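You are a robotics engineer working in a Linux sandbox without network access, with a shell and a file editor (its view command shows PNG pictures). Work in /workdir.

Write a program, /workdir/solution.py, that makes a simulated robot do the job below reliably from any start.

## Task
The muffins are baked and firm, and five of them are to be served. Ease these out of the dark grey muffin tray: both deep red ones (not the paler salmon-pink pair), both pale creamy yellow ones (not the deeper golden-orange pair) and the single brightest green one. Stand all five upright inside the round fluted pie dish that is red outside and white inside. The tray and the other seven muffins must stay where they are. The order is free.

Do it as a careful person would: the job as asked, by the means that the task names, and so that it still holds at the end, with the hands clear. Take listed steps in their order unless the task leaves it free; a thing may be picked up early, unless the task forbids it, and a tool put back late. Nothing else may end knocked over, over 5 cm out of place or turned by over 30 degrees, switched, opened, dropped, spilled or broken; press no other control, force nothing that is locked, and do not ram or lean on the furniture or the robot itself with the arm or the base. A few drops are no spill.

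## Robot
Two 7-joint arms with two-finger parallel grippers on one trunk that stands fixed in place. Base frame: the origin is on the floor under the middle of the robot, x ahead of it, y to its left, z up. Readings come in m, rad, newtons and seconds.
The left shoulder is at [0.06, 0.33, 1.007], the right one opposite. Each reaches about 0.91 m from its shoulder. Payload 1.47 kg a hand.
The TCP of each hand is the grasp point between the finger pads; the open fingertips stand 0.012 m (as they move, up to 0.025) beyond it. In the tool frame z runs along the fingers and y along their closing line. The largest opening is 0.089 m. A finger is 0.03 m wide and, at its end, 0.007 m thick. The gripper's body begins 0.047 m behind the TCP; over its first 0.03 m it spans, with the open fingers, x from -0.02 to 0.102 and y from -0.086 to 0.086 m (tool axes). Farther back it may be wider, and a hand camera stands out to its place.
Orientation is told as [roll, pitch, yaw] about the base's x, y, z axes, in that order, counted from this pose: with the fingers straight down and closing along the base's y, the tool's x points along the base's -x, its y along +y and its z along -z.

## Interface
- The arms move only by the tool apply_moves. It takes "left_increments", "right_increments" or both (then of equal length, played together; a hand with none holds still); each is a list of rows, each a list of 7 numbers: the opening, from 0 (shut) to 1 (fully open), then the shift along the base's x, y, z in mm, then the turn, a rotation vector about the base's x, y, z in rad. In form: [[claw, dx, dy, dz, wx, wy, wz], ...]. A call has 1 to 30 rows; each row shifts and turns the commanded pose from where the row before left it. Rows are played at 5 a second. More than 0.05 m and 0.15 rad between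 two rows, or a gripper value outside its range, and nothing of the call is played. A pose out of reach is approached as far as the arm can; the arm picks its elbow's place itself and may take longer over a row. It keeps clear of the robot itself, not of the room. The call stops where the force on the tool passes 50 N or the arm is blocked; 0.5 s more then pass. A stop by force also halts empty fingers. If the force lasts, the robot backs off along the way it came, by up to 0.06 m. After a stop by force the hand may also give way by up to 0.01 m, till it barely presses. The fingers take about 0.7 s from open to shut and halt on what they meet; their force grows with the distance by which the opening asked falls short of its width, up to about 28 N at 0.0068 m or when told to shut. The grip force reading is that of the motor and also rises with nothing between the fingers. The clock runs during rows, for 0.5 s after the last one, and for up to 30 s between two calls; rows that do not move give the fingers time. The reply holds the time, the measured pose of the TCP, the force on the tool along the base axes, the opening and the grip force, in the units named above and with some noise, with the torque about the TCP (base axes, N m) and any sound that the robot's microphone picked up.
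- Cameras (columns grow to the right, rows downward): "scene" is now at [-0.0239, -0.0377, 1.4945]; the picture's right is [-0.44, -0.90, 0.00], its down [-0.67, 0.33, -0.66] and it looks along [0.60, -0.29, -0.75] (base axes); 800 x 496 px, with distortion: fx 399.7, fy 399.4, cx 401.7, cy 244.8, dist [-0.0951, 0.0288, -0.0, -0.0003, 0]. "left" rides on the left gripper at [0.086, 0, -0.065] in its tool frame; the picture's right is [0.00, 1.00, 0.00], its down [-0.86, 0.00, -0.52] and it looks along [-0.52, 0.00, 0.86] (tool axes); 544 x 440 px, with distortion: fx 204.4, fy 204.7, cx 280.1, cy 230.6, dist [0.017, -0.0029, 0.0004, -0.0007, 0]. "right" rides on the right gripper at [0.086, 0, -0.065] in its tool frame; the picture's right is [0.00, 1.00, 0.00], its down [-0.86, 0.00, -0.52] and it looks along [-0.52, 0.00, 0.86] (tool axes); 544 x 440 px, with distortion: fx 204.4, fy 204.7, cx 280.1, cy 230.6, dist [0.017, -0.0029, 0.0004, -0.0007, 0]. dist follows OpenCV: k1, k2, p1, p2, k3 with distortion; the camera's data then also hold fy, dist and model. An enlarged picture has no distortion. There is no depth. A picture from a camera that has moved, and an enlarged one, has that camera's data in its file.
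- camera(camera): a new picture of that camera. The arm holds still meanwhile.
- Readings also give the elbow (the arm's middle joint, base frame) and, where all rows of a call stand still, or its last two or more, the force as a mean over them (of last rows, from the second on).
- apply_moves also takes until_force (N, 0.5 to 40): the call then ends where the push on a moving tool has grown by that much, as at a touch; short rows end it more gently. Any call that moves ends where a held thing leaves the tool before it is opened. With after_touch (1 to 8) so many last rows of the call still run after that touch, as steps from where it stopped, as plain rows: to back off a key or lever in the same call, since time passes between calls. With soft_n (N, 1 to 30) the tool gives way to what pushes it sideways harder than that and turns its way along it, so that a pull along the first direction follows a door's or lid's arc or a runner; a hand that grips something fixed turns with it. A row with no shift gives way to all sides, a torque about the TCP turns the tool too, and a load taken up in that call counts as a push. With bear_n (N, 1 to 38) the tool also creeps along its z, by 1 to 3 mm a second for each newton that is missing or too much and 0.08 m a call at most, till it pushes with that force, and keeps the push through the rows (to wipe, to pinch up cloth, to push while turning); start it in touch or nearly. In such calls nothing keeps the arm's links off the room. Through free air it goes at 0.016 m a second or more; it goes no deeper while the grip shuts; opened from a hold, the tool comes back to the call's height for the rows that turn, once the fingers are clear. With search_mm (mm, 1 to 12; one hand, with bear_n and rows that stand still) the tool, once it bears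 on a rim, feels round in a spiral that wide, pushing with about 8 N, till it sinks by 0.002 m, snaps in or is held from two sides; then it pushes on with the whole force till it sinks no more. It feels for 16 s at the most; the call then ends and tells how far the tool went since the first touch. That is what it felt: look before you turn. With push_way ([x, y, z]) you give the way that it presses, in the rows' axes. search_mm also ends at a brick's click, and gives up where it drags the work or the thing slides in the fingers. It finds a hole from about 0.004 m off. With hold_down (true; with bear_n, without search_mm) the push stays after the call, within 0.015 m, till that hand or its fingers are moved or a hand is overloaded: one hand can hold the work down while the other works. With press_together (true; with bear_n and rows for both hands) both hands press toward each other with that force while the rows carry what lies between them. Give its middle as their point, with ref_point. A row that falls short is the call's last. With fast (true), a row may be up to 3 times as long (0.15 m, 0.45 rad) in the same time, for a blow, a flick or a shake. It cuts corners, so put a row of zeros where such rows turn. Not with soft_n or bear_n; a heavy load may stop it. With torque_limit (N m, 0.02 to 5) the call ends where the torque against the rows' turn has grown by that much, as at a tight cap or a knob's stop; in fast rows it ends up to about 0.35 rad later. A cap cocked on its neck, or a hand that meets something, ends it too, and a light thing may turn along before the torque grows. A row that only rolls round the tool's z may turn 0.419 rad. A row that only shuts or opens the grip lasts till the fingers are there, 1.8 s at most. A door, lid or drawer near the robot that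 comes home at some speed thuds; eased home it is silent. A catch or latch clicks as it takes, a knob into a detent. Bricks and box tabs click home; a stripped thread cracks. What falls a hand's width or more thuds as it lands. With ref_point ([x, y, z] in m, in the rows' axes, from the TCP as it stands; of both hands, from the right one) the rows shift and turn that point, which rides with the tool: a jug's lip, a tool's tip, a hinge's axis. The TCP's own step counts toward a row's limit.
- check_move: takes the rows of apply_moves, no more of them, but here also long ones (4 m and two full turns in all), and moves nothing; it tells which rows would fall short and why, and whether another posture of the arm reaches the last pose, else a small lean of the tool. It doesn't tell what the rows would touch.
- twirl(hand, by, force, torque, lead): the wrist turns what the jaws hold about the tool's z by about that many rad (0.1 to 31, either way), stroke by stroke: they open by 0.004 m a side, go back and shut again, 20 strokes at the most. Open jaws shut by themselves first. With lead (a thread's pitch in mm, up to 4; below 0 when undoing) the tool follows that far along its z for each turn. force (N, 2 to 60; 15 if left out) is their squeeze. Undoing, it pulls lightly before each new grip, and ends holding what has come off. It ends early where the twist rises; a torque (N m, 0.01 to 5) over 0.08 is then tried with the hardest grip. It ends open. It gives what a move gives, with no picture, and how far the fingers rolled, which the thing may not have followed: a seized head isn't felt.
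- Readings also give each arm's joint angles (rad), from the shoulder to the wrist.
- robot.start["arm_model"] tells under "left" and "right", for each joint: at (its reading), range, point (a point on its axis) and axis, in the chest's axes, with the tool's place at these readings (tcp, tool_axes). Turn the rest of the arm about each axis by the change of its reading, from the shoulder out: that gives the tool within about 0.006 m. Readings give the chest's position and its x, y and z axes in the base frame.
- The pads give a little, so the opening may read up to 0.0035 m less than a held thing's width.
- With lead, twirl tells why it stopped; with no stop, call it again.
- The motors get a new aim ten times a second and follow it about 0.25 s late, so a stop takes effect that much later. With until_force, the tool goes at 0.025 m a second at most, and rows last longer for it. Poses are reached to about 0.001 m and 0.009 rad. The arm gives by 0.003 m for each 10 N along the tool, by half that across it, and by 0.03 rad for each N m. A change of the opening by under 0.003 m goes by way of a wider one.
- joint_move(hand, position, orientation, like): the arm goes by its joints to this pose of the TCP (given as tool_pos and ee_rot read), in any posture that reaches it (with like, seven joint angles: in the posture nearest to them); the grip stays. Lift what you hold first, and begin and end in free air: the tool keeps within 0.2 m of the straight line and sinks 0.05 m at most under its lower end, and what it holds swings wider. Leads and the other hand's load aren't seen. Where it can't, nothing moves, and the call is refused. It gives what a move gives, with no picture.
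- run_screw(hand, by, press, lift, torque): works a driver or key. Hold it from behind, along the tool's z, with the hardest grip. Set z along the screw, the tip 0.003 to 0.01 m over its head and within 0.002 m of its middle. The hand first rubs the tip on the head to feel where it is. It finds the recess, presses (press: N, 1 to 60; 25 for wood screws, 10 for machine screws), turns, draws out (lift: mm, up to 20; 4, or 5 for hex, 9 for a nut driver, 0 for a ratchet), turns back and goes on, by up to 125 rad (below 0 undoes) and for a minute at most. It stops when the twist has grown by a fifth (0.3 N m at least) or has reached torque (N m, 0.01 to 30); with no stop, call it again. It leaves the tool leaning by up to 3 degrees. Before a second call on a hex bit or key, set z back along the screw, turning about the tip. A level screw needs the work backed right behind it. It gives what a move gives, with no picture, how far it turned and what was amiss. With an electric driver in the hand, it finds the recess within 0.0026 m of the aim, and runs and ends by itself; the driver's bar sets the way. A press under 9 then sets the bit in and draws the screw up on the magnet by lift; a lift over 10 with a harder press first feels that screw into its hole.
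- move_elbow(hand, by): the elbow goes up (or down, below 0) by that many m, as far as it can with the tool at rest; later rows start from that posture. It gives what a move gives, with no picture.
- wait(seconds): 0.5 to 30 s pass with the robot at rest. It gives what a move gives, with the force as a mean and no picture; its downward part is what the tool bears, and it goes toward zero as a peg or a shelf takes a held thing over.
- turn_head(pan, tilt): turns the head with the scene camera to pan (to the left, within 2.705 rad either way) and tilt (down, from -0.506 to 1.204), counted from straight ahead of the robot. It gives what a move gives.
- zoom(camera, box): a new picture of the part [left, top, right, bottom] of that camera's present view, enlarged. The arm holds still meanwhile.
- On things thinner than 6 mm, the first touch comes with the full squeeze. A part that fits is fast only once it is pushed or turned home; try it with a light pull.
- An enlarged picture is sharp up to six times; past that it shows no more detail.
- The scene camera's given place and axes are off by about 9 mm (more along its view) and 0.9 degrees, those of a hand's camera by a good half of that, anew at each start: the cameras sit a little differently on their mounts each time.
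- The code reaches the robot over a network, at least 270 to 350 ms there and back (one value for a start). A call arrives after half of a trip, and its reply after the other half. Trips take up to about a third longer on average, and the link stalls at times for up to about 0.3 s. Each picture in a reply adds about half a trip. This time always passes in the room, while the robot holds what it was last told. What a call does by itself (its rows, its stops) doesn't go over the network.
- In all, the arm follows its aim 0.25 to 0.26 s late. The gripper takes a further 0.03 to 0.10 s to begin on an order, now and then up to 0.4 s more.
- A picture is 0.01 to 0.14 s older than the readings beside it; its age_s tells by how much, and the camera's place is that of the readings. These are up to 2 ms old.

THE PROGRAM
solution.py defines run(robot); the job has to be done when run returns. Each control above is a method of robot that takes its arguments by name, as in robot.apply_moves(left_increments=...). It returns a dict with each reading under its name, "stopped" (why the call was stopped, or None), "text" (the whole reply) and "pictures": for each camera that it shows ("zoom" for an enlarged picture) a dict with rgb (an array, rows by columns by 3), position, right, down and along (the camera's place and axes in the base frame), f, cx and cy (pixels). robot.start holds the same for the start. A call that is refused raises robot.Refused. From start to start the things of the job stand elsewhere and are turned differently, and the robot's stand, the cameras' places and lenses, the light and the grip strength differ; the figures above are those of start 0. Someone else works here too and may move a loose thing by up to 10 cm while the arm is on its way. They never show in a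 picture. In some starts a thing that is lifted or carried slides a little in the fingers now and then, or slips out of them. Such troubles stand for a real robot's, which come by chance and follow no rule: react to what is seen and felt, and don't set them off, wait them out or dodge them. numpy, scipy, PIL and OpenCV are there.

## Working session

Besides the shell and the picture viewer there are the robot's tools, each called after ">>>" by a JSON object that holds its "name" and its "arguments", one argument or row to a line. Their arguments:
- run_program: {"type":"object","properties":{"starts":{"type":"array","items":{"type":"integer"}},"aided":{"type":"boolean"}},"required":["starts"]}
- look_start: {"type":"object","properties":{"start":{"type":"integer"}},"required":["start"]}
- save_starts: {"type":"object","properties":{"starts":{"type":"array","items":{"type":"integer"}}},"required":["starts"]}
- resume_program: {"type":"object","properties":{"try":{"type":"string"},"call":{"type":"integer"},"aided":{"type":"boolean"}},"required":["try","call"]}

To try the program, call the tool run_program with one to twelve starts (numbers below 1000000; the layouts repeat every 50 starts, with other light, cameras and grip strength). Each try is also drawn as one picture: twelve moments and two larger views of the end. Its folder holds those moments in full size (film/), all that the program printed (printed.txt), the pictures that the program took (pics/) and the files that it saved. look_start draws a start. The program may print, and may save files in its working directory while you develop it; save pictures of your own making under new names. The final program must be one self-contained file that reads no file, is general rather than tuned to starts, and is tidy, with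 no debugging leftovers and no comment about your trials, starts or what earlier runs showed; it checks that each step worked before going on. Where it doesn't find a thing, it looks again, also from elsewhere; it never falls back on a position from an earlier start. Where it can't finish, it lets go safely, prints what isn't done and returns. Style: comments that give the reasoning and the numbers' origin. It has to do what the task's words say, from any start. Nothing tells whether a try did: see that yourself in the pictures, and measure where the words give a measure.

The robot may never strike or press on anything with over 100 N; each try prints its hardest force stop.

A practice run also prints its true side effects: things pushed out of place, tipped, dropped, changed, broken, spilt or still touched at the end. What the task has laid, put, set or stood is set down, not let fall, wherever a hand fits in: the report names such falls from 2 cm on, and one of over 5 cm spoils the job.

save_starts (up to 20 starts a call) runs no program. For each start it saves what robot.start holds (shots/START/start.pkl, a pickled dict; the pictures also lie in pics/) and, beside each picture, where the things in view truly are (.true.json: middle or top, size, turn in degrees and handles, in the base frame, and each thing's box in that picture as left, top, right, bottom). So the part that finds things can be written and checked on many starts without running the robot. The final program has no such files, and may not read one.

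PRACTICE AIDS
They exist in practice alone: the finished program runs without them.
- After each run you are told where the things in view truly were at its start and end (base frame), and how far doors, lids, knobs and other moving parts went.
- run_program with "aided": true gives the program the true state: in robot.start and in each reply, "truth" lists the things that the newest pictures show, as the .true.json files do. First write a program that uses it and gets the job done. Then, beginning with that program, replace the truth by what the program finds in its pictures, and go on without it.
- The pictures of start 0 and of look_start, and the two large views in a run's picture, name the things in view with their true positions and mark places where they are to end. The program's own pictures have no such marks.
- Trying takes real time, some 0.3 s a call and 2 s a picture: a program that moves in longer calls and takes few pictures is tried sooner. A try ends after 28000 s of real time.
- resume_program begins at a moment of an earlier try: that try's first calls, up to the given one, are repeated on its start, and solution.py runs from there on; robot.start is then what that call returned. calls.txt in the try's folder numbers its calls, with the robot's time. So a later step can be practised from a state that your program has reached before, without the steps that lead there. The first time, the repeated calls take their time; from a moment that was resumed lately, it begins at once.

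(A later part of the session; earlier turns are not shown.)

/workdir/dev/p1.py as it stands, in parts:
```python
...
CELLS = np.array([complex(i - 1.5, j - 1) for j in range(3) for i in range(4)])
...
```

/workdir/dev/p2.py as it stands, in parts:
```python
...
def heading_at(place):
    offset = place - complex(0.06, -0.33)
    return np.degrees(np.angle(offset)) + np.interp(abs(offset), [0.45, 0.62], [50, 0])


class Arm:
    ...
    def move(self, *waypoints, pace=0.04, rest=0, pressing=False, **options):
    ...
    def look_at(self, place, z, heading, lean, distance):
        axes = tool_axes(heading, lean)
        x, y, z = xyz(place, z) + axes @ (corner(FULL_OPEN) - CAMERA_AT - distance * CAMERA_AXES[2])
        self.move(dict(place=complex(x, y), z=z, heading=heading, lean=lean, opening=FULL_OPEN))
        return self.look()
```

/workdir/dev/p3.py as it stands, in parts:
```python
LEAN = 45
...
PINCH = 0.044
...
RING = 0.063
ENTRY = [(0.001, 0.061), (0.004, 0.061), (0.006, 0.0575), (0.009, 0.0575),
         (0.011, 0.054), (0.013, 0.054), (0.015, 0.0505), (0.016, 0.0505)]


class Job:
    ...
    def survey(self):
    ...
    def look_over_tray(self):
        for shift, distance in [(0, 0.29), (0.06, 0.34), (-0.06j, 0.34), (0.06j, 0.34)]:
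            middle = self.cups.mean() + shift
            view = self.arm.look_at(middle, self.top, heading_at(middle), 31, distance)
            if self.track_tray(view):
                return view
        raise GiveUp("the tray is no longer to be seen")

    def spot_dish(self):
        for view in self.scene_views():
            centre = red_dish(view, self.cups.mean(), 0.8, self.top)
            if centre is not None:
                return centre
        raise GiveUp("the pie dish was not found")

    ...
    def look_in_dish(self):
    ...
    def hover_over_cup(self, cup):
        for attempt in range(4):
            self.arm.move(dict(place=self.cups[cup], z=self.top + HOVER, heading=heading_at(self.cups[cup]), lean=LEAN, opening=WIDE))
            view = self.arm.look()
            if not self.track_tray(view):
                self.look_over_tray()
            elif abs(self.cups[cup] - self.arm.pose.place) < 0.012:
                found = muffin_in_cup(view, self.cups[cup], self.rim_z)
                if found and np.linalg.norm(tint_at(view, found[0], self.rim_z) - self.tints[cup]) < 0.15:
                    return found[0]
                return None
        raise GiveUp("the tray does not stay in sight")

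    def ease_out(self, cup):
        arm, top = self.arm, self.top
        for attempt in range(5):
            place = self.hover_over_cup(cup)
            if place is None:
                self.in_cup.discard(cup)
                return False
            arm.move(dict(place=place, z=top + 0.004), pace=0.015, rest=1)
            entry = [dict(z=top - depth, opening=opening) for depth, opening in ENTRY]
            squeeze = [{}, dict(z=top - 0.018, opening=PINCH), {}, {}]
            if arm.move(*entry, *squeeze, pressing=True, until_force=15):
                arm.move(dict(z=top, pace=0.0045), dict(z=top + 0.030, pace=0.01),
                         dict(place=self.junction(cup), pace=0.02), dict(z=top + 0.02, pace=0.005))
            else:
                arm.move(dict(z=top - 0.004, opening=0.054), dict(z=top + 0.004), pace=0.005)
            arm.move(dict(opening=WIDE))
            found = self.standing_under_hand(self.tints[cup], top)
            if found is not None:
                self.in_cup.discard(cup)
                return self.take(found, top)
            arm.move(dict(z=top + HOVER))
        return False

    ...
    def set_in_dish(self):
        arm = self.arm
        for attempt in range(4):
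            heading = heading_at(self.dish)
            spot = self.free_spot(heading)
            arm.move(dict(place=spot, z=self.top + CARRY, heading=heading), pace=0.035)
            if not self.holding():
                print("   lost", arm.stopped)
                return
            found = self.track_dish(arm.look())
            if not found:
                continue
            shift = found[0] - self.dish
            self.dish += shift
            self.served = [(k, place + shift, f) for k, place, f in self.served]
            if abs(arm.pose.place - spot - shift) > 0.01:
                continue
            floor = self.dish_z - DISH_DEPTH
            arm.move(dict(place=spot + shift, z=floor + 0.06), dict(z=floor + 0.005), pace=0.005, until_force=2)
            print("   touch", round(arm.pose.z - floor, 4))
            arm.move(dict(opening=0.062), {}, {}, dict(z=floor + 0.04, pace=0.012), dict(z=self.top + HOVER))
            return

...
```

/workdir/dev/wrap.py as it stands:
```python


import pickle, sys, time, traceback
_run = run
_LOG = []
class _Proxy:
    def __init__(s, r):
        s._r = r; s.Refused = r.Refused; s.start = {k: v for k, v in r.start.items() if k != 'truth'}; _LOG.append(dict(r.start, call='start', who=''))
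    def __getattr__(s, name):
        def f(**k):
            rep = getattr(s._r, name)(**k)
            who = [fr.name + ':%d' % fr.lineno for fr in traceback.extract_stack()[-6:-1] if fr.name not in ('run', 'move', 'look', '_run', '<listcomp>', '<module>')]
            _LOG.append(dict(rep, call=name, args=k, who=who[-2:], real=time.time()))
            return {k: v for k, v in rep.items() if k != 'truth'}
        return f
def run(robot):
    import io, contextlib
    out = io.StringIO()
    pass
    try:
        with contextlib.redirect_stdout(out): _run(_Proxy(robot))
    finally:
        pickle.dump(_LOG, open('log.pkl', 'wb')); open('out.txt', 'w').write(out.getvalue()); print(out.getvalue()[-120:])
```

>>> {"name": "run_program", "arguments": {
  "starts": [2,17,18,21,22,1,4,36],
  "aided": true
}}

```text
start 2: the program ran to its end; ended at 347 s after 105 calls; force stops 0; side effects: none; picture: runs/015_start2/film.png
truly, at the start (base frame, m): bright green muffin middle [0.519, -0.272, 0.989]; pie dish top [0.463, -0.586, 0.947], turned -178.0 degrees; yellow muffin middle [0.519, -0.188, 0.989]; yellow muffin middle [0.519, -0.105, 0.989]; red muffin middle [0.436, -0.188, 0.989]; red muffin middle [0.436, -0.104, 0.988]; pink muffin middle [0.436, -0.272, 0.989]; muffin tin middle [0.519, -0.23, 0.982], turned -90.0 degrees; olive green muffin middle [0.603, -0.104, 0.989]; oven glove middle [0.519, -0.228, 0.954], turned 0.0 degrees; olive green muffin middle [0.603, -0.188, 0.989]; pink muffin middle [0.435, -0.354, 0.987]; cooker front right knob middle [0.477, 0.025, 0.825], turned to 0.0 degrees (shut 0.0, open 160.0); cooker oven dial middle [0.477, 0.25, 0.825], turned to 0.0 degrees (shut 0.0, open 260.0); cooker back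 right knob middle [0.477, 0.115, 0.825], turned to 0.0 degrees (shut 0.0, open 160.0); orange muffin middle [0.603, -0.272, 0.989]
truly, at the end (base frame, m): bright green muffin middle [0.518, -0.269, 0.989]; yellow muffin middle [0.509, -0.184, 0.989]; yellow muffin middle [0.5, -0.101, 0.989]; red muffin middle [0.427, -0.193, 0.989]; red muffin middle [0.418, -0.113, 0.988]; muffin tin middle [0.515, -0.228, 0.982], turned -84.0 degrees; pink muffin middle [0.436, -0.277, 0.989]; olive green muffin middle [0.583, -0.092, 0.989]; olive green muffin middle [0.593, -0.176, 0.989]; oven glove middle [0.519, -0.23, 0.954], turned 0.0 degrees; orange muffin middle [0.601, -0.26, 0.989]; pink muffin middle [0.444, -0.36, 0.987]; pale green muffin middle [0.527, -0.352, 0.988]; orange muffin middle [0.61, -0.344, 0.989]; cooker front right knob middle [0.477, 0.025, 0.825], turned to 0.0 degrees (shut 0.0, open 160.0); cooker back right knob middle [0.477, 0.115, 0.825], turned to 0.0 degrees (shut 0.0, open 160.0)
truly, parts that move: cooker front right knob turns from 0 (shut) to 160 (open) degrees: 0 at the start, 0 to 0 on the way, 0 at the end; cooker oven dial turns from 0 (shut) to 260 (open) degrees: 0 at the start, 0 to 0 on the way, 0 at the end; cooker back right knob turns from 0 (shut) to 160 (open) degrees: 0 at the start, 0 to 0 on the way, 0 at the end
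 2
R n2v 50 head 50 z0 0.988 err 0.5 0.8 cz 0.9828 F 4.5 tilt 0 rel0 -3.2 rel 0.0 up 0.038 g 1.5 elb 1.26 cock 11 off 1

start 17: the program ran to its end; ended at 316 s after 103 calls; force stops 0; side effects: none; picture: runs/015_start17/film.png
truly, at the start (base frame, m): bright green muffin middle [0.519, -0.272, 0.989]; pie dish top [0.473, -0.66, 0.947], turned 2.0 degrees; yellow muffin middle [0.519, -0.188, 0.989]; yellow muffin middle [0.519, -0.105, 0.989]; red muffin middle [0.436, -0.188, 0.989]; red muffin middle [0.436, -0.104, 0.988]; pink muffin middle [0.436, -0.272, 0.989]; muffin tin middle [0.519, -0.23, 0.982], turned -90.0 degrees; olive green muffin middle [0.603, -0.104, 0.989]; oven glove middle [0.519, -0.228, 0.954], turned 0.0 degrees; olive green muffin middle [0.603, -0.188, 0.989]; pink muffin middle [0.435, -0.354, 0.987]; cooker oven dial middle [0.477, 0.25, 0.825], turned to 0.0 degrees (shut 0.0, open 260.0); orange muffin middle [0.603, -0.272, 0.989]; pale green muffin middle [0.52, -0.355, 0.988]; cooker back right knob middle [0.477, 0.115, 0.825], turned to 0.0 degrees (shut 0.0, open 160.0)
truly, at the end (base frame, m): bright green muffin middle [0.517, -0.273, 0.989]; pie dish top [0.473, -0.66, 0.947], turned 2.0 degrees; yellow muffin middle [0.514, -0.188, 0.989]; yellow muffin middle [0.51, -0.105, 0.989]; red muffin middle [0.431, -0.192, 0.989]; red muffin middle [0.428, -0.113, 0.988]; muffin tin middle [0.517, -0.232, 0.982], turned -88.0 degrees; pink muffin middle [0.435, -0.276, 0.989]; olive green muffin middle [0.595, -0.102, 0.989]; olive green muffin middle [0.598, -0.186, 0.989]; oven glove middle [0.52, -0.23, 0.954], turned 0.0 degrees; orange muffin middle [0.601, -0.27, 0.989]; pink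 muffin middle [0.438, -0.359, 0.987]; pale green muffin middle [0.522, -0.355, 0.988]; orange muffin middle [0.605, -0.354, 0.989]; cooker front right knob middle [0.477, 0.025, 0.825], turned to 0.0 degrees (shut 0.0, open 160.0)
truly, parts that move: cooker oven dial turns from 0 (shut) to 260 (open) degrees: 0 at the start, 0 to 0 on the way, 0 at the end; cooker back right knob turns from 0 (shut) to 160 (open) degrees: 0 at the start, 0 to 0 on the way, 0 at the end; cooker front right knob turns from 0 (shut) to 160 (open) degrees: 0 at the start, 0 to 0 on the way, 0 at the end
 1
R n1 None head 80 z0 0.988 err 1.0 0.4 cz 0.9829 F 3.4 tilt 0 rel0 -2.1 rel 1.3 up 0.038 g 1.7 elb 1.29 cock 8 off 1

start 18: the program ran to its end; ended at 317 s after 104 calls; force stops 0; side effects: none; picture: runs/015_start18/film.png
truly, at the start (base frame, m): bright green muffin middle [0.519, -0.272, 0.989]; pie dish top [0.477, -0.789, 0.947], turned 4.0 degrees; yellow muffin middle [0.519, -0.188, 0.989]; yellow muffin middle [0.519, -0.105, 0.989]; red muffin middle [0.436, -0.188, 0.989]; red muffin middle [0.436, -0.104, 0.988]; pink muffin middle [0.436, -0.272, 0.989]; muffin tin middle [0.519, -0.23, 0.982], turned -90.0 degrees; oven glove middle [0.519, -0.229, 0.954], turned 0.0 degrees; olive green muffin middle [0.603, -0.105, 0.989]; olive green muffin middle [0.603, -0.188, 0.989]; pink muffin middle [0.435, -0.354, 0.987]; orange muffin middle [0.603, -0.272, 0.989]; pale green muffin middle [0.519, -0.355, 0.988]; orange muffin middle [0.603, -0.355, 0.989]; cooker front right knob middle [0.477, 0.025, 0.825], turned to 0.0 degrees (shut 0.0, open 160.0)
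truly, at the end (base frame, m): bright green muffin middle [0.515, -0.269, 0.989]; yellow muffin middle [0.507, -0.185, 0.989]; yellow muffin middle [0.497, -0.103, 0.989]; red muffin middle [0.423, -0.195, 0.989]; red muffin middle [0.413, -0.121, 0.995]; muffin tin middle [0.512, -0.229, 0.982], turned -84.0 degrees; pink muffin middle [0.433, -0.278, 0.989]; olive green muffin middle [0.582, -0.093, 0.989]; olive green muffin middle [0.59, -0.177, 0.989]; oven glove middle [0.519, -0.23, 0.954], turned 0.0 degrees; orange muffin middle [0.599, -0.26, 0.989]; pink muffin middle [0.443, -0.359, 0.987]; pale green muffin middle [0.525, -0.351, 0.988]; orange muffin middle [0.609, -0.343, 0.989]; cooker front right knob middle [0.477, 0.025, 0.825], turned to 0.0 degrees (shut 0.0, open 160.0); cooker back right knob middle [0.477, 0.115, 0.825], turned to 0.0 degrees (shut 0.0, open 160.0)
truly, parts that move: cooker front right knob turns from 0 (shut) to 160 (open) degrees: 0 at the start, 0 to 0 on the way, 0 at the end; cooker back right knob turns from 0 (shut) to 160 (open) degrees: 0 at the start, 0 to 0 on the way, 0 at the end
sh2 None head 81 z0 0.996 err -0.3 -0.2 cz 0.9838 F 3.8 tilt 0 rel0 -7.2 rel -3.5 up 0.035 g 1.9 elb 1.28 cock 16 off 1

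start 21: the program ran to its end; ended at 313 s after 105 calls; force stops 0; side effects: none; picture: runs/015_start21/film.png
truly, at the start (base frame, m): bright green muffin middle [0.519, -0.272, 0.989]; pie dish top [0.485, -0.629, 0.947], turned -96.0 degrees; yellow muffin middle [0.519, -0.188, 0.989]; yellow muffin middle [0.519, -0.105, 0.989]; red muffin middle [0.436, -0.188, 0.989]; red muffin middle [0.436, -0.104, 0.988]; pink muffin middle [0.436, -0.272, 0.989]; muffin tin middle [0.519, -0.23, 0.982], turned -90.0 degrees; oven glove middle [0.519, -0.229, 0.954], turned 0.0 degrees; olive green muffin middle [0.603, -0.105, 0.989]; olive green muffin middle [0.603, -0.188, 0.989]; pink muffin middle [0.435, -0.354, 0.987]; orange muffin middle [0.603, -0.272, 0.989]; pale green muffin middle [0.519, -0.355, 0.988]; orange muffin middle [0.603, -0.355, 0.989]; cooker front right knob middle [0.477, 0.025, 0.825], turned to 0.0 degrees (shut 0.0, open 160.0)
truly, at the end (base frame, m): bright green muffin middle [0.518, -0.272, 0.989]; yellow muffin middle [0.513, -0.187, 0.989]; yellow muffin middle [0.51, -0.104, 0.989]; red muffin middle [0.431, -0.192, 0.989]; red muffin middle [0.424, -0.111, 0.988]; muffin tin middle [0.517, -0.231, 0.982], turned -86.0 degrees; pink muffin middle [0.436, -0.276, 0.989]; olive green muffin middle [0.593, -0.099, 0.989]; olive green muffin middle [0.598, -0.183, 0.989]; oven glove middle [0.52, -0.23, 0.954], turned 0.0 degrees; orange muffin middle [0.602, -0.267, 0.989]; pink muffin middle [0.44, -0.359, 0.987]; pale green muffin middle [0.524, -0.355, 0.988]; orange muffin middle [0.607, -0.351, 0.989]; cooker front right knob middle [0.477, 0.025, 0.825], turned to 0.0 degrees (shut 0.0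, open 160.0); cooker back right knob middle [0.477, 0.115, 0.825], turned to 0.0 degrees (shut 0.0, open 160.0)
truly, parts that move: cooker front right knob turns from 0 (shut) to 160 (open) degrees: 0 at the start, 0 to 0 on the way, 0 at the end; cooker back right knob turns from 0 (shut) to 160 (open) degrees: 0 at the start, 0 to 0 on the way, 0 at the end

R n2w 50 head 50 z0 0.988 err -0.5 -0.6 cz 0.9822 F 2.5 tilt 0 rel0 -3.8 rel -1.4 up 0.040 g 1.2 elb 1.27 cock 9 off 1

start 22: the program ran to its end; ended at 330 s after 100 calls; force stops 0; side effects: none; picture: runs/015_start22/film.png
truly, at the start (base frame, m): bright green muffin middle [0.519, -0.272, 0.989]; pie dish top [0.491, -0.718, 0.947], turned 178.0 degrees; yellow muffin middle [0.519, -0.188, 0.989]; yellow muffin middle [0.519, -0.105, 0.989]; red muffin middle [0.436, -0.188, 0.989]; red muffin middle [0.436, -0.104, 0.988]; pink muffin middle [0.436, -0.272, 0.989]; muffin tin middle [0.519, -0.23, 0.982], turned -90.0 degrees; oven glove middle [0.519, -0.229, 0.954], turned 0.0 degrees; olive green muffin middle [0.603, -0.105, 0.989]; pink muffin middle [0.435, -0.354, 0.987]; olive green muffin middle [0.603, -0.188, 0.989]; pale green muffin middle [0.519, -0.355, 0.988]; orange muffin middle [0.603, -0.272, 0.989]; orange muffin middle [0.603, -0.355, 0.989]; cooker front right knob middle [0.477, 0.025, 0.825], turned to 0.0 degrees (shut 0.0, open 160.0)
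truly, at the end (base frame, m): bright green muffin middle [0.519, -0.271, 0.989]; pie dish top [0.491, -0.718, 0.947], turned 178.0 degrees; yellow muffin middle [0.515, -0.187, 0.989]; yellow muffin middle [0.51, -0.104, 0.989]; red muffin middle [0.431, -0.192, 0.989]; red muffin middle [0.428, -0.119, 0.996]; muffin tin middle [0.518, -0.231, 0.982], turned -87.0 degrees; pink muffin middle [0.436, -0.276, 0.989]; olive green muffin middle [0.595, -0.099, 0.989]; olive green muffin middle [0.599, -0.183, 0.989]; oven glove middle [0.519, -0.23, 0.954], turned 0.0 degrees; orange muffin middle [0.603, -0.266, 0.989]; pink muffin middle [0.44, -0.358, 0.987]; pale green muffin middle [0.524, -0.354, 0.988]; orange muffin middle [0.608, -0.351, 0.989]; cooker front right knob middle [0.477, 0.025, 0.825], turned to 0.0 degrees (shut 0.0, open 160.0)
truly, parts that move: cooker front right knob turns from 0 (shut) to 160 (open) degrees: 0 at the start, 0 to 0 on the way, 0 at the end; cooker back right knob turns from 0 (shut) to 160 (open) degrees: 0 at the start, 0 to 0 on the way, 0 at the end
 7
R n2 None head 80 z0 0.996 err 0.2 0.4 cz 0.9850 F 6.7 tilt 5 rel0 2.0 rel 3.0 up 0.027 g 0.6 elb 1.28 cock 19 off 2

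start 1: the program ran to its end; ended at 312 s after 105 calls; force stops 0; side effects: none; picture: runs/015_start1/film.png
truly, at the start (base frame, m): bright green muffin middle [0.519, -0.322, 0.989]; pie dish top [0.466, -0.626, 0.947], turned 88.0 degrees; yellow muffin middle [0.519, -0.238, 0.989]; yellow muffin middle [0.519, -0.155, 0.989]; red muffin middle [0.436, -0.238, 0.989]; red muffin middle [0.436, -0.154, 0.988]; pink muffin middle [0.436, -0.322, 0.989]; muffin tin middle [0.519, -0.28, 0.982], turned -90.0 degrees; olive green muffin middle [0.603, -0.155, 0.989]; oven glove middle [0.519, -0.279, 0.954], turned 0.0 degrees; olive green muffin middle [0.603, -0.238, 0.989]; pink muffin middle [0.435, -0.404, 0.987]; cooker front right knob middle [0.477, -0.025, 0.825], turned to 0.0 degrees (shut 0.0, open 160.0)
truly, at the end (base frame, m): bright green muffin middle [0.52, -0.321, 0.989]; yellow muffin middle [0.515, -0.237, 0.989]; yellow muffin middle [0.509, -0.154, 0.989]; red muffin middle [0.431, -0.242, 0.989]; red muffin middle [0.426, -0.163, 0.988]; muffin tin middle [0.518, -0.281, 0.982], turned -87.0 degrees; pink muffin middle [0.437, -0.325, 0.989]; olive green muffin middle [0.594, -0.148, 0.989]; olive green muffin middle [0.599, -0.232, 0.989]; oven glove middle [0.52, -0.28, 0.954], turned 0.0 degrees; orange muffin middle [0.604, -0.316, 0.989]; pink muffin middle [0.442, -0.408, 0.987]; pale green muffin middle [0.526, -0.404, 0.988]; orange muffin middle [0.609, -0.4, 0.989]; cooker front right knob middle [0.477, -0.025, 0.825], turned to 0.0 degrees (shut 0.0, open 160.0); cooker back right knob middle [0.477, 0.065, 0.825], turned to 0.0 degrees (shut 0.0, open 160.0)
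truly, parts that move: cooker front right knob turns from 0 (shut) to 160 (open) degrees: 0 at the start, 0 to 0 on the way, 0 at the end; cooker back right knob turns from 0 (shut) to 160 (open) degrees: 0 at the start, 0 to 0 on the way, 0 at the end

R n2up 50 head 50 z0 0.988 err -1.2 0.1 cz 0.9835 F 2.4 tilt 0 rel0 -3.5 rel -1.5 up 0.041 g 1.6 elb 1.26 cock 8 off 1

start 4: the program ran to its end; ended at 322 s after 105 calls; force stops 0; side effects: none; picture: runs/015_start4/film.png
truly, at the start (base frame, m): bright green muffin middle [0.519, -0.372, 0.989]; pie dish top [0.496, -0.727, 0.947], turned 179.0 degrees; yellow muffin middle [0.519, -0.288, 0.989]; yellow muffin middle [0.519, -0.205, 0.989]; red muffin middle [0.436, -0.288, 0.989]; red muffin middle [0.436, -0.204, 0.988]; pink muffin middle [0.436, -0.372, 0.989]; muffin tin middle [0.519, -0.33, 0.982], turned -90.0 degrees; olive green muffin middle [0.603, -0.205, 0.989]; oven glove middle [0.519, -0.329, 0.954], turned 0.0 degrees; olive green muffin middle [0.603, -0.288, 0.989]; pink muffin middle [0.435, -0.454, 0.987]; cooker oven dial middle [0.477, 0.15, 0.825], turned to 0.0 degrees (shut 0.0, open 260.0); orange muffin middle [0.603, -0.372, 0.989]; pale green muffin middle [0.519, -0.455, 0.988]; cooker front right knob middle [0.477, -0.075, 0.825], turned to 0.0 degrees (shut 0.0, open 160.0)
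truly, at the end (base frame, m): bright green muffin middle [0.518, -0.372, 0.989]; pie dish top [0.496, -0.727, 0.947], turned 179.0 degrees; yellow muffin middle [0.513, -0.288, 0.989]; yellow muffin middle [0.509, -0.205, 0.989]; red muffin middle [0.431, -0.292, 0.989]; red muffin middle [0.426, -0.213, 0.988]; muffin tin middle [0.517, -0.332, 0.982], turned -87.0 degrees; pink muffin middle [0.435, -0.376, 0.989]; olive green muffin middle [0.593, -0.2, 0.989]; olive green muffin middle [0.598, -0.284, 0.989]; oven glove middle [0.519, -0.33, 0.954], turned 0.0 degrees; orange muffin middle [0.601, -0.368, 0.989]; pink muffin middle [0.438, -0.459, 0.987]; pale green muffin middle [0.522, -0.455, 0.988]; orange muffin middle [0.606, -0.452, 0.989]; cooker front right knob middle [0.477, -0.075, 0.825], turned to 0.0 degrees (shut 0.0, open 160.0)
truly, parts that move: cooker oven dial turns from 0 (shut) to 260 (open) degrees: 0 at the start, 0 to 0 on the way, 0 at the end; cooker front right knob turns from 0 (shut) to 160 (open) degrees: 0 at the start, 0 to 0 on the way, 0 at the end; cooker back right knob turns from 0 (shut) to 160 (open) degrees: 0 at the start, 0 to 0 on the way, 0 at the end
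 1
R n1 None head 68 z0 0.988 err 0.6 1.0 cz 0.9833 F 3.0 tilt 0 rel0 -2.7 rel 0.5 up 0.039 g 1.8 elb 1.24 cock 3 off 1

start 36: the program ran to its end; ended at 324 s after 105 calls; force stops 0; side effects: none; picture: runs/015_start36/film.png
truly, at the start (base frame, m): bright green muffin middle [0.519, -0.122, 0.989]; pie dish top [0.491, -0.509, 0.947], turned -179.0 degrees; yellow muffin middle [0.519, -0.038, 0.989]; yellow muffin middle [0.519, 0.045, 0.989]; red muffin middle [0.436, -0.038, 0.989]; red muffin middle [0.436, 0.046, 0.988]; pink muffin middle [0.436, -0.122, 0.989]; muffin tin middle [0.519, -0.08, 0.982], turned -90.0 degrees; pink muffin middle [0.435, -0.204, 0.987]; oven glove middle [0.519, -0.079, 0.954], turned 0.0 degrees; pale green muffin middle [0.52, -0.205, 0.988]; olive green muffin middle [0.603, -0.038, 0.989]; orange muffin middle [0.603, -0.122, 0.989]; olive green muffin middle [0.603, 0.045, 0.989]; orange muffin middle [0.603, -0.205, 0.989]; small burner cap middle [0.643, 0.543, 0.901], turned -90.0 degrees
truly, at the end (base frame, m): bright green muffin middle [0.518, -0.122, 0.989]; yellow muffin middle [0.512, -0.037, 0.989]; yellow muffin middle [0.505, 0.046, 0.989]; red muffin middle [0.429, -0.044, 0.989]; red muffin middle [0.421, 0.035, 0.988]; muffin tin middle [0.516, -0.081, 0.982], turned -85.0 degrees; pink muffin middle [0.436, -0.128, 0.989]; olive green muffin middle [0.589, 0.053, 0.989]; olive green muffin middle [0.596, -0.03, 0.989]; oven glove middle [0.519, -0.08, 0.954], turned 0.0 degrees; orange muffin middle [0.602, -0.115, 0.989]; pale green muffin middle [0.525, -0.205, 0.988]; orange muffin middle [0.608, -0.199, 0.989]; cooker front right knob middle [0.477, 0.175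, 0.825], turned to 0.0 degrees (shut 0.0, open 160.0); small burner cap middle [0.643, 0.543, 0.901], turned -90.0 degrees; cooker oven dial middle [0.478, 0.4, 0.825], turned to 0.0 degrees (shut 0.0, open 260.0)
truly, parts that move: cooker front right knob turns from 0 (shut) to 160 (open) degrees: 0 at the start, 0 to 0 on the way, 0 at the end; cooker back right knob turns from 0 (shut) to 160 (open) degrees: 0 at the start, 0 to 0 on the way, 0 at the end; cooker oven dial turns from 0 (shut) to 260 (open) degrees: 0 at the start, 0 to 0 on the way, 0 at the end
0
R n2v 50 head 50 z0 0.988 err -0.0 0.0 cz 0.9826 F 2.0 tilt 0 rel0 -3.4 rel -1.6 up 0.040 g 1.5 elb 1.30 cock 4 off 0
```

```bash
cd /workdir && cat > dev/r9.py <<'E'
import glob,collections,sys,numpy as np
D=collections.defaultdict(list)
for f in sorted(glob.glob('runs/%s_*/out.txt'%sys.argv[1])):
    for l in open(f):
        w=l.split()
        if w[0]!='R': print(f,l.strip()); continue
        g=lambda k:float(w[w.index(k)+1])
        D[w[1],w[2]].append('%.0f'%g('rel')+('^' if g('z0')>0.9905 else '')+('(t%d)'%g('tilt') if g('tilt')>2 else '')+('c%.0f'%g('cock') if g('cock')>5 else '')+('o%.0f'%g('off') if g('off')>3 else ''))
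for k in sorted(D): print(k,' '.join(D[k]))
E
python dev/r9.py 015
```

```text
('n1', '50') -0c8 2c8 2^(t5)c20 2c7 1c7 1c9 2 1
('n1', 'None') -1c9 1c8 -2^c15 0c12 0c6 39c8 -2 0
('n2', '50') -2c7 -0c10 0c9 1c10 1c7 -0c9 -0 -0
('n2', 'None') 1c7 -1c13 4 4c7 -1c10 3^(t5)c19 -2 -1
('n2up', '50') -2c8 0c6 2c6 0c10 1 -0c8 -0 0
('n2up', 'None') -0c9 2 29c21o6 2 2c7 30c16o7 -1 -0
('n2v', '50') -1c8 4 2^(t4)c13 0c11 -0c9 -0c9 -2 -0c9
('n2v', 'None') -1c6 16c8 2c7 0c11 2c6 39c8 -2 1c6
('n2w', '50') -1c10 4c7 3c12 2c12 -1c9 -1c10 -2 -2c9
('n2w', 'None') -1 -0c12 -1^c14 5c8 2c8 40c8 -1 -0
('n3', '50') -2c8 1c6 0c10 1c11 -1c12 -2c8 -2 -0c9
('n3', 'None') -0c9 2c9 3c6 3c8 3c9 2 -1 2c6
('res2', '50') -2c14 1 2^(t3)c20 1c8 -0c9 0c8 -2 0
('res2', 'None') -2 20c7 -1^c22 1c6 -0c9 38c8 -2 2c10
('sh2', '50') -1c11 2c10 -2^c22 -0c7 2c7 2c6 -2 -0
('sh2', 'None') 0c7 -2c7 -4^c16 2 2c8 3c7 -2 -1
```

```bash
cd /workdir && cp dev/p3.py dev/p3_013.py && python - <<'E'
s=open('dev/p3.py').read()
s=s.replace('''ENTRY = [(0.001, 0.061), (0.004, 0.061), (0.006, 0.0575), (0.009, 0.0575),
         (0.011, 0.054), (0.013, 0.054), (0.015, 0.0505), (0.016, 0.0505)]
''','''ENTRY = [(1, 61), (2, 61), (3, 55.5), (3, 55.5), (6, 55.5), (8, 52), (10, 52), (12, 48.5), (13, 48.5)] + [(15, 44)] * 3
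RESEAT = [(12, 53)] * 3 + [(14, 49.5), (15, 49.5)] + [(16, 44)] * 3
''')
s=s.replace("heading=heading_at(self.cups[cup]), lean=LEAN","heading=min(heading_at(self.cups[cup]), 50), lean=LEAN")
s=s.replace('''            entry = [dict(z=top - depth, opening=opening) for depth, opening in ENTRY]
            squeeze = [{}, dict(z=top - 0.018, opening=PINCH), {}, {}]
            if arm.move(*entry, *squeeze, pressing=True, until_force=15):''','''            entry = [dict(z=top - depth / 1000, opening=opening / 1000) for depth, opening in ENTRY + 2 * RESEAT]
            if arm.move(*entry, pressing=True, until_force=15):''')
s=s.replace("dict(z=floor + 0.005), pace=0.005","dict(z=floor - 0.003), pace=0.005")
open('dev/p3.py','w').write(s)
E
cat > dev/e11.py <<'E'


def run(robot):
    job = Job(robot); arm = job.arm
    rng = np.random.default_rng(int(_LOG[0]['left_tool_pos'][2] * 1e4))
    job.survey(); job.look_over_tray()
    job.dish, job.dish_z = job.spot_dish(), job.top - 0.012
    job.look_in_dish()
    light_side = CELLS[sum(job.wanted.values(), [])].mean()
    order = sorted(sum(job.wanted.values(), []), key=lambda c: (CELLS[c] / light_side).real)
    middle = job.cups.mean()
    modes = list(rng.permutation(['rim', 'edge', 'dish', 'rim2'])) + ['tray']
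    for cup, mode in zip(order, modes):
        if not job.ease_out(cup): print('failed', cup); continue
        if mode == 'rim': p = job.dish + rng.uniform(0.115, 0.135) * np.exp(1j * rng.uniform(0.6, 1.7))
        elif mode == 'rim2': p = job.dish + rng.uniform(0.10, 0.125) * np.exp(1j * rng.uniform(-1.5, 1.5))
        elif mode == 'edge': p = middle + rng.uniform(-0.06, 0.05) - 1j * rng.uniform(0.155, 0.19)
        elif mode == 'dish': p = job.dish + rng.uniform(0, 0.08) * np.exp(1j * rng.uniform(0, 6.3))
        else: p = middle + rng.uniform(-0.06, 0.04) + 1j * rng.uniform(-0.12, 0.04)
        arm.move(dict(place=p, heading=heading_at(p)), pace=0.035)
        arm.move(dict(opening=0.064), rest=2)
        print('drop', mode, np.round(p, 3))
    STATE = dict(cups=job.cups, tints=job.tints, wanted=job.wanted, dish=job.dish, dish_z=job.dish_z, top=job.top, mount=arm.mount)
    seen = {}
    for f in (0, 0.5, 1):
        p = middle + f * (job.dish - middle)
        arm.look_at(p, job.top, heading_at(p), 31, 0.27); _LOG[-1]['tag'] = 'search'
        for t in _LOG[-1]['truth']:
            if t['name'] in ('red muffin', 'yellow muffin', 'bright green muffin'): seen[t['name'], tuple(np.round(t['centre'], 2))] = t
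    for (name, _), t in seen.items():
        c = np.array(t['centre'])
        if c[2] < 0.9: continue
        p = complex(*c[:2]); h = heading_at(p)
        for shift in (0.1j, -0.09, -0.1j):
            arm.look_at(p + shift * np.exp(1j * np.radians(h)), 0.98, h, 31, 0.22); _LOG[-1]['tag'] = ('triple', name, c)
    arm.look_at(job.dish, job.dish_z, heading_at(job.dish), 35, 0.25); _LOG[-1]['tag'] = 'dish'
    _LOG[0]['state'] = STATE
E
cat dev/p1.py dev/p2.py dev/p3.py dev/e11.py dev/wrap.py > solution.py && python -c "import ast;ast.parse(open('solution.py').read())"
```

```text
(no output)
```

>>> {"name": "run_program", "arguments": {
  "starts": [20,24,25,26,29,38],
  "aided": true
}}

```text
start 20: the program crashed; ended at 33 s after 20 calls; force stops 0; side effects: none; picture: runs/016_start20/film.png
truly, at the start (base frame, m): bright green muffin middle [0.519, -0.422, 0.989]; pie dish top [0.48, -0.733, 0.947], turned 86.0 degrees; yellow muffin middle [0.519, -0.338, 0.989]; yellow muffin middle [0.519, -0.255, 0.989]; red muffin middle [0.436, -0.338, 0.989]; red muffin middle [0.436, -0.254, 0.988]; pink muffin middle [0.436, -0.422, 0.989]; olive green muffin middle [0.603, -0.255, 0.989]; muffin tin middle [0.519, -0.38, 0.982], turned -90.0 degrees; oven glove middle [0.519, -0.379, 0.954], turned 0.0 degrees; olive green muffin middle [0.603, -0.338, 0.989]; cooker oven dial middle [0.477, 0.1, 0.825], turned to 0.0 degrees (shut 0.0, open 260.0); cooker back left knob middle [0.477, 0.235, 0.825], turned to 0.0 degrees (shut 0.0, open 160.0); cooker front right knob middle [0.477, -0.125, 0.825], turned to 0.0 degrees (shut 0.0, open 160.0); pink muffin middle [0.435, -0.504, 0.987]; small burner cap middle [0.643, 0.243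, 0.901], turned -90.0 degrees
truly, at the end (base frame, m): bright green muffin middle [0.519, -0.422, 0.989]; yellow muffin middle [0.519, -0.338, 0.989]; yellow muffin middle [0.519, -0.255, 0.989]; red muffin middle [0.436, -0.338, 0.989]; red muffin middle [0.436, -0.254, 0.988]; muffin tin middle [0.519, -0.38, 0.982], turned -90.0 degrees; pink muffin middle [0.436, -0.422, 0.989]; pale green muffin middle [0.519, -0.505, 0.988]; orange muffin middle [0.603, -0.422, 0.989]; pink muffin middle [0.435, -0.504, 0.987]; oven glove middle [0.519, -0.379, 0.954], turned 0.0 degrees; olive green muffin middle [0.603, -0.338, 0.989]; orange muffin middle [0.603, -0.505, 0.989]; olive green muffin middle [0.603, -0.255, 0.989]; cooker oven dial middle [0.477, 0.1, 0.825], turned to 0.0 degrees (shut 0.0, open 260.0); cooker back left knob middle [0.477, 0.235, 0.825], turned to 0.0 degrees (shut 0.0, open 160.0)
truly, parts that move: cooker oven dial turns from 0 (shut) to 260 (open) degrees: 0 at the start, 0 to 0 on the way, 0 at the end; cooker back left knob turns from 0 (shut) to 160 (open) degrees: 0 at the start, 0 to 0 on the way, 0 at the end; cooker front right knob turns from 0 (shut) to 160 (open) degrees: 0 at the start, 0 to 0 on the way, 0 at the end

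Traceback (most recent call last):
  File "solution.py", line 692, in run
    with contextlib.redirect_stdout(out): _run(_Proxy(robot))
                                          ~~~~^^^^^^^^^^^^^^^
  File "solution.py", line 641, in run
    job.dish, job.dish_z = job.spot_dish(), job.top - 0.012
                           ~~~~~~~~~~~~~^^
  File "solution.py", line 481, in spot_dish
    raise GiveUp("the pie dish was not found")
<run_path>.GiveUp: the pie dish was not found

start 24: the program ran to its end; ended at 197 s after 107 calls; force stops 0; side effects: none; picture: runs/016_start24/film.png
truly, at the start (base frame, m): bright green muffin middle [0.519, -0.272, 0.989]; pie dish top [0.489, -0.558, 0.947], turned 89.0 degrees; yellow muffin middle [0.519, -0.188, 0.989]; yellow muffin middle [0.519, -0.105, 0.989]; red muffin middle [0.436, -0.188, 0.989]; red muffin middle [0.436, -0.104, 0.988]; pink muffin middle [0.436, -0.272, 0.989]; muffin tin middle [0.519, -0.23, 0.982], turned -90.0 degrees; oven glove middle [0.519, -0.228, 0.954], turned 0.0 degrees; olive green muffin middle [0.603, -0.104, 0.989]; olive green muffin middle [0.603, -0.188, 0.989]; pink muffin middle [0.435, -0.354, 0.987]; orange muffin middle [0.603, -0.272, 0.989]; pale green muffin middle [0.52, -0.355, 0.988]; orange muffin middle [0.603, -0.355, 0.989]; cooker oven dial middle [0.477, 0.25, 0.825], turned to 0.0 degrees (shut 0.0, open 260.0)
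truly, at the end (base frame, m): bright green muffin middle [0.544, -0.57, 0.965]; pie dish top [0.489, -0.558, 0.947], turned 89.0 degrees; yellow muffin middle [0.492, -0.496, 0.965]; yellow muffin middle [0.546, -0.52, 0.974]; red muffin middle [0.536, -0.624, 0.965]; red muffin middle [0.528, -0.263, 0.996]; pie dish middle [0.489, -0.558, 0.962], turned 89.0 degrees; pink muffin middle [0.437, -0.355, 0.987]; pale green muffin middle [0.521, -0.354, 0.988]; orange muffin middle [0.604, -0.354, 0.989]; pink muffin middle [0.436, -0.272, 0.989]; orange muffin middle [0.603, -0.27, 0.989]; muffin tin middle [0.519, -0.23, 0.982], turned -89.0 degrees; cooling rack middle [0.77, -0.55, 0.949], turned -90.0 degrees; oven glove middle [0.519, -0.229, 0.954], turned 0.0 degrees; cooker oven dial middle [0.477, 0.25, 0.825], turned to 0.0 degrees (shut 0.0, open 260.0)
truly, parts that move: cooker oven dial turns from 0 (shut) to 260 (open) degrees: 0 at the start, 0 to 0 on the way, 0 at the end; top drawer slides from 0 (shut) to 615 (open) mm: 0 at the start, 0 to 0 on the way, 0 at the end; cooker front right knob turns from 0 (shut) to 160 (open) degrees: 0 at the start, 0 to 0 on the way, 0 at the end; cooker back right knob turns from 0 (shut) to 160 (open) degrees: 0 at the start, 0 to 0 on the way, 0 at the end
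 [0.0027 0.0304 0.6875 0.7083]
drop rim2 (0.574-0.501j)
   stand [0.0016 0.0303 0.6875 0.7083]
drop tray (0.508-0.282j)

start 25: the program ran to its end; ended at 206 s after 107 calls; force stops 0; side effects: none; picture: runs/016_start25/film.png
truly, at the start (base frame, m): bright green muffin middle [0.519, -0.322, 0.989]; pie dish top [0.467, -0.805, 0.947], turned -90.0 degrees; yellow muffin middle [0.519, -0.238, 0.989]; yellow muffin middle [0.519, -0.155, 0.989]; red muffin middle [0.436, -0.238, 0.989]; red muffin middle [0.436, -0.154, 0.988]; pink muffin middle [0.436, -0.322, 0.989]; muffin tin middle [0.519, -0.28, 0.982], turned -90.0 degrees; olive green muffin middle [0.603, -0.155, 0.989]; oven glove middle [0.519, -0.279, 0.954], turned 0.0 degrees; olive green muffin middle [0.603, -0.238, 0.989]; pink muffin middle [0.435, -0.404, 0.987]; orange muffin middle [0.603, -0.322, 0.989]; pale green muffin middle [0.519, -0.405, 0.988]; cooker front right knob middle [0.477, -0.025, 0.825], turned to 0.0 degrees (shut 0.0, open 160.0); orange muffin middle [0.603, -0.405, 0.989]
truly, at the end (base frame, m): bright green muffin middle [0.517, -0.609, 0.958]; pie dish top [0.467, -0.805, 0.947], turned -90.0 degrees; yellow muffin middle [0.542, -0.52, 0.958]; yellow muffin middle [0.557, -0.817, 0.974]; red muffin middle [0.503, -0.837, 0.965]; red muffin middle [0.561, -0.402, 1.008]; pie dish middle [0.467, -0.805, 0.962], turned -90.0 degrees; wooden coaster middle [0.48, -1.1, 0.944], turned -90.0 degrees; pink muffin middle [0.436, -0.406, 0.982]; side plate middle [0.75, -0.925, 0.95], turned -90.0 degrees; pale green muffin middle [0.52, -0.406, 0.98]; cooling rack middle [0.77, -0.6, 0.949], turned -90.0 degrees; cooker oven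 dial middle [0.477, 0.2, 0.825], turned to 0.0 degrees (shut 0.0, open 260.0); cooker back right knob middle [0.477, 0.065, 0.825], turned to 0.0 degrees (shut 0.0, open 160.0); orange muffin middle [0.604, -0.407, 0.978]; large burner cap middle [0.64, 0.057, 0.901], turned -90.0 degrees
truly, parts that move: cooker front right knob turns from 0 (shut) to 160 (open) degrees: 0 at the start, 0 to 0 on the way, 0 at the end; top drawer slides from 0 (shut) to 615 (open) mm: 0 at the start, 0 to 0 on the way, 0 at the end; cooker oven dial turns from 0 (shut) to 260 (open) degrees: 0 at the start, 0 to 0 on the way, 0 at the end; cooker back right knob turns from 0 (shut) to 160 (open) degrees: 0 at the start, 0 to 0 on the way, 0 at the end; cooker back left knob turns from 0 (shut) to 160 (open) degrees: 0 at the start, 0 to 0 on the way, 0 at the end
 [0.0013 0.0305 0.6875 0.6875]
drop rim2 (0.576-0.839j)
   stand [0.0018 0.0301 0.6875 0.7083]
drop tray (0.553-0.397j)

start 26: the program ran to its end; ended at 208 s after 107 calls; force stops 0; side effects: none; picture: runs/016_start26/film.png
truly, at the start (base frame, m): bright green muffin middle [0.569, -0.372, 0.989]; pie dish top [0.511, -0.687, 0.947], turned -90.0 degrees; yellow muffin middle [0.569, -0.288, 0.989]; yellow muffin middle [0.569, -0.205, 0.989]; red muffin middle [0.486, -0.288, 0.989]; red muffin middle [0.486, -0.204, 0.988]; pink muffin middle [0.486, -0.372, 0.989]; muffin tin middle [0.569, -0.33, 0.982], turned -90.0 degrees; olive green muffin middle [0.653, -0.205, 0.989]; oven glove middle [0.569, -0.329, 0.954], turned 0.0 degrees; olive green muffin middle [0.653, -0.288, 0.989]; pink muffin middle [0.485, -0.454, 0.987]; cooker front right knob middle [0.527, -0.075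, 0.825], turned to 0.0 degrees (shut 0.0, open 160.0); orange muffin middle [0.653, -0.372, 0.989]; pale green muffin middle [0.569, -0.455, 0.988]; cooker back right knob middle [0.527, 0.015, 0.825], turned to 0.0 degrees (shut 0.0, open 160.0)
truly, at the end (base frame, m): bright green muffin middle [0.609, -0.514, 0.958]; pie dish top [0.511, -0.687, 0.947], turned -90.0 degrees; yellow muffin middle [0.52, -0.723, 0.965]; yellow muffin middle [0.533, -0.545, 0.963]; red muffin middle [0.513, -0.777, 0.975]; red muffin middle [0.582, -0.284, 1.0]; pie dish middle [0.511, -0.687, 0.962], turned -90.0 degrees; pink muffin middle [0.486, -0.454, 0.987]; pale green muffin middle [0.57, -0.454, 0.988]; orange muffin middle [0.654, -0.453, 0.989]; pink muffin middle [0.486, -0.372, 0.989]; orange muffin middle [0.653, -0.369, 0.989]; muffin tin middle [0.568, -0.329, 0.982], turned -89.0 degrees; oven glove middle [0.569, -0.329, 0.954], turned 0.0 degrees; cooling rack middle [0.82, -0.65, 0.949], turned -90.0 degrees; olive green muffin middle [0.652, -0.285, 0.989]
truly, parts that move: cooker front right knob turns from 0 (shut) to 160 (open) degrees: 0 at the start, 0 to 0 on the way, 0 at the end; cooker back right knob turns from 0 (shut) to 160 (open) degrees: 0 at the start, 0 to 0 on the way, 0 at the end; top drawer slides from 0 (shut) to 615 (open) mm: 0 at the start, 0 to 0 on the way, 0 at the end
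nd [0.001  0.0307 0.7292 0.7292]
drop edge (0.519-0.5j)
   stand [0.0012 0.0302 0.6875 0.6875]
drop tray (0.556-0.292j)

start 29: the program ran to its end; ended at 197 s after 107 calls; force stops 0; side effects: none; picture: runs/016_start29/film.png
truly, at the start (base frame, m): bright green muffin middle [0.519, -0.272, 0.989]; pie dish top [0.479, -0.601, 0.947], turned 94.0 degrees; yellow muffin middle [0.519, -0.188, 0.989]; yellow muffin middle [0.519, -0.105, 0.989]; red muffin middle [0.436, -0.188, 0.989]; red muffin middle [0.436, -0.104, 0.988]; pink muffin middle [0.436, -0.272, 0.989]; muffin tin middle [0.519, -0.23, 0.982], turned -90.0 degrees; olive green muffin middle [0.603, -0.105, 0.989]; olive green muffin middle [0.603, -0.188, 0.989]; oven glove middle [0.519, -0.229, 0.954], turned 0.0 degrees; pink muffin middle [0.435, -0.354, 0.987]; orange muffin middle [0.603, -0.272, 0.989]; cooker front right knob middle [0.477, 0.025, 0.825], turned to 0.0 degrees (shut 0.0, open 160.0); pale green muffin middle [0.519, -0.355, 0.988]; cooker oven dial middle [0.477, 0.25, 0.825], turned to 0.0 degrees (shut 0.0, open 260.0)
truly, at the end (base frame, m): bright green muffin middle [0.493, -0.618, 0.972]; pie dish top [0.479, -0.601, 0.947], turned 94.0 degrees; yellow muffin middle [0.503, -0.427, 0.967]; yellow muffin middle [0.543, -0.56, 0.966]; red muffin middle [0.496, -0.524, 0.965]; red muffin middle [0.511, -0.272, 0.996]; pie dish middle [0.479, -0.601, 0.962], turned 94.0 degrees; pink muffin middle [0.437, -0.355, 0.987]; pale green muffin middle [0.521, -0.354, 0.988]; orange muffin middle [0.605, -0.353, 0.988]; pink muffin middle [0.436, -0.273, 0.989]; cooling rack middle [0.77, -0.55, 0.949], turned -90.0 degrees; orange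 muffin middle [0.603, -0.27, 0.989]; cooker oven dial middle [0.477, 0.25, 0.825], turned to 0.0 degrees (shut 0.0, open 260.0); cooker back right knob middle [0.477, 0.115, 0.825], turned to 0.0 degrees (shut 0.0, open 160.0); oven glove middle [0.519, -0.229, 0.954], turned 0.0 degrees
truly, parts that move: cooker front right knob turns from 0 (shut) to 160 (open) degrees: 0 at the start, 0 to 0 on the way, 0 at the end; cooker oven dial turns from 0 (shut) to 260 (open) degrees: 0 at the start, 0 to 0 on the way, 0 at the end; cooker back right knob turns from 0 (shut) to 160 (open) degrees: 0 at the start, 0 to 0 on the way, 0 at the end; top drawer slides from 0 (shut) to 615 (open) mm: 0 at the start, 0 to 0 on the way, 0 at the end
and [0.0014 0.0306 0.625  0.625 ]
drop rim (0.521-0.487j)
   stand [0.0011 0.0305 0.6875 0.6875]
drop tray (0.5-0.271j)

start 38: the program ran to its end; ended at 203 s after 107 calls; force stops 0; side effects: none; picture: runs/016_start38/film.png
truly, at the start (base frame, m): bright green muffin middle [0.519, -0.122, 0.989]; pie dish top [0.466, -0.446, 0.947], turned -3.0 degrees; yellow muffin middle [0.519, -0.038, 0.989]; yellow muffin middle [0.519, 0.045, 0.989]; red muffin middle [0.436, -0.038, 0.989]; red muffin middle [0.436, 0.046, 0.988]; pink muffin middle [0.436, -0.122, 0.989]; muffin tin middle [0.519, -0.08, 0.982], turned -90.0 degrees; pink muffin middle [0.435, -0.204, 0.987]; oven glove middle [0.519, -0.078, 0.954], turned 0.0 degrees; pale green muffin middle [0.52, -0.205, 0.988]; olive green muffin middle [0.603, -0.038, 0.989]; olive green muffin middle [0.603, 0.046, 0.989]; orange muffin middle [0.603, -0.122, 0.989]; orange muffin middle [0.603, -0.205, 0.989]; cooker back right knob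 middle [0.477, 0.265, 0.825], turned to 0.0 degrees (shut 0.0, open 160.0)
truly, at the end (base frame, m): bright green muffin middle [0.528, -0.26, 0.965]; pie dish top [0.466, -0.446, 0.947], turned -3.0 degrees; yellow muffin middle [0.464, -0.432, 0.965]; yellow muffin middle [0.542, -0.317, 0.967]; red muffin middle [0.491, -0.386, 0.97]; red muffin middle [0.522, -0.13, 0.996]; pie dish middle [0.466, -0.446, 0.962], turned -3.0 degrees; pink muffin middle [0.437, -0.205, 0.987]; pale green muffin middle [0.521, -0.204, 0.988]; orange muffin middle [0.604, -0.204, 0.989]; pink muffin middle [0.437, -0.122, 0.989]; cooling rack middle [0.77, -0.4, 0.949], turned -90.0 degrees; orange muffin middle [0.603, -0.12, 0.989]; oven glove middle [0.519, -0.079, 0.954], turned 0.0 degrees; muffin tin middle [0.519, -0.08, 0.982], turned -89.0 degrees; cooker back right knob middle [0.477, 0.265, 0.825], turned to 0.0 degrees (shut 0.0, open 160.0)
truly, parts that move: cooker back right knob turns from 0 (shut) to 160 (open) degrees: 0 at the start, 0 to 0 on the way, 0 at the end; top drawer slides from 0 (shut) to 615 (open) mm: 0 at the start, 0 to 0 on the way, 0 at the end; cooker front right knob turns from 0 (shut) to 160 (open) degrees: 0 at the start, 0 to 0 on the way, 0 at the end; cooker oven dial turns from 0 (shut) to 260 (open) degrees: 0 at the start, 0 to 0 on the way, 0 at the end
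0304 0.7083 0.7083]
drop rim (0.518-0.327j)
   stand [4.000e-04 3.010e-02 6.875e-01 7.083e-01]
drop tray (0.526-0.142j)
```

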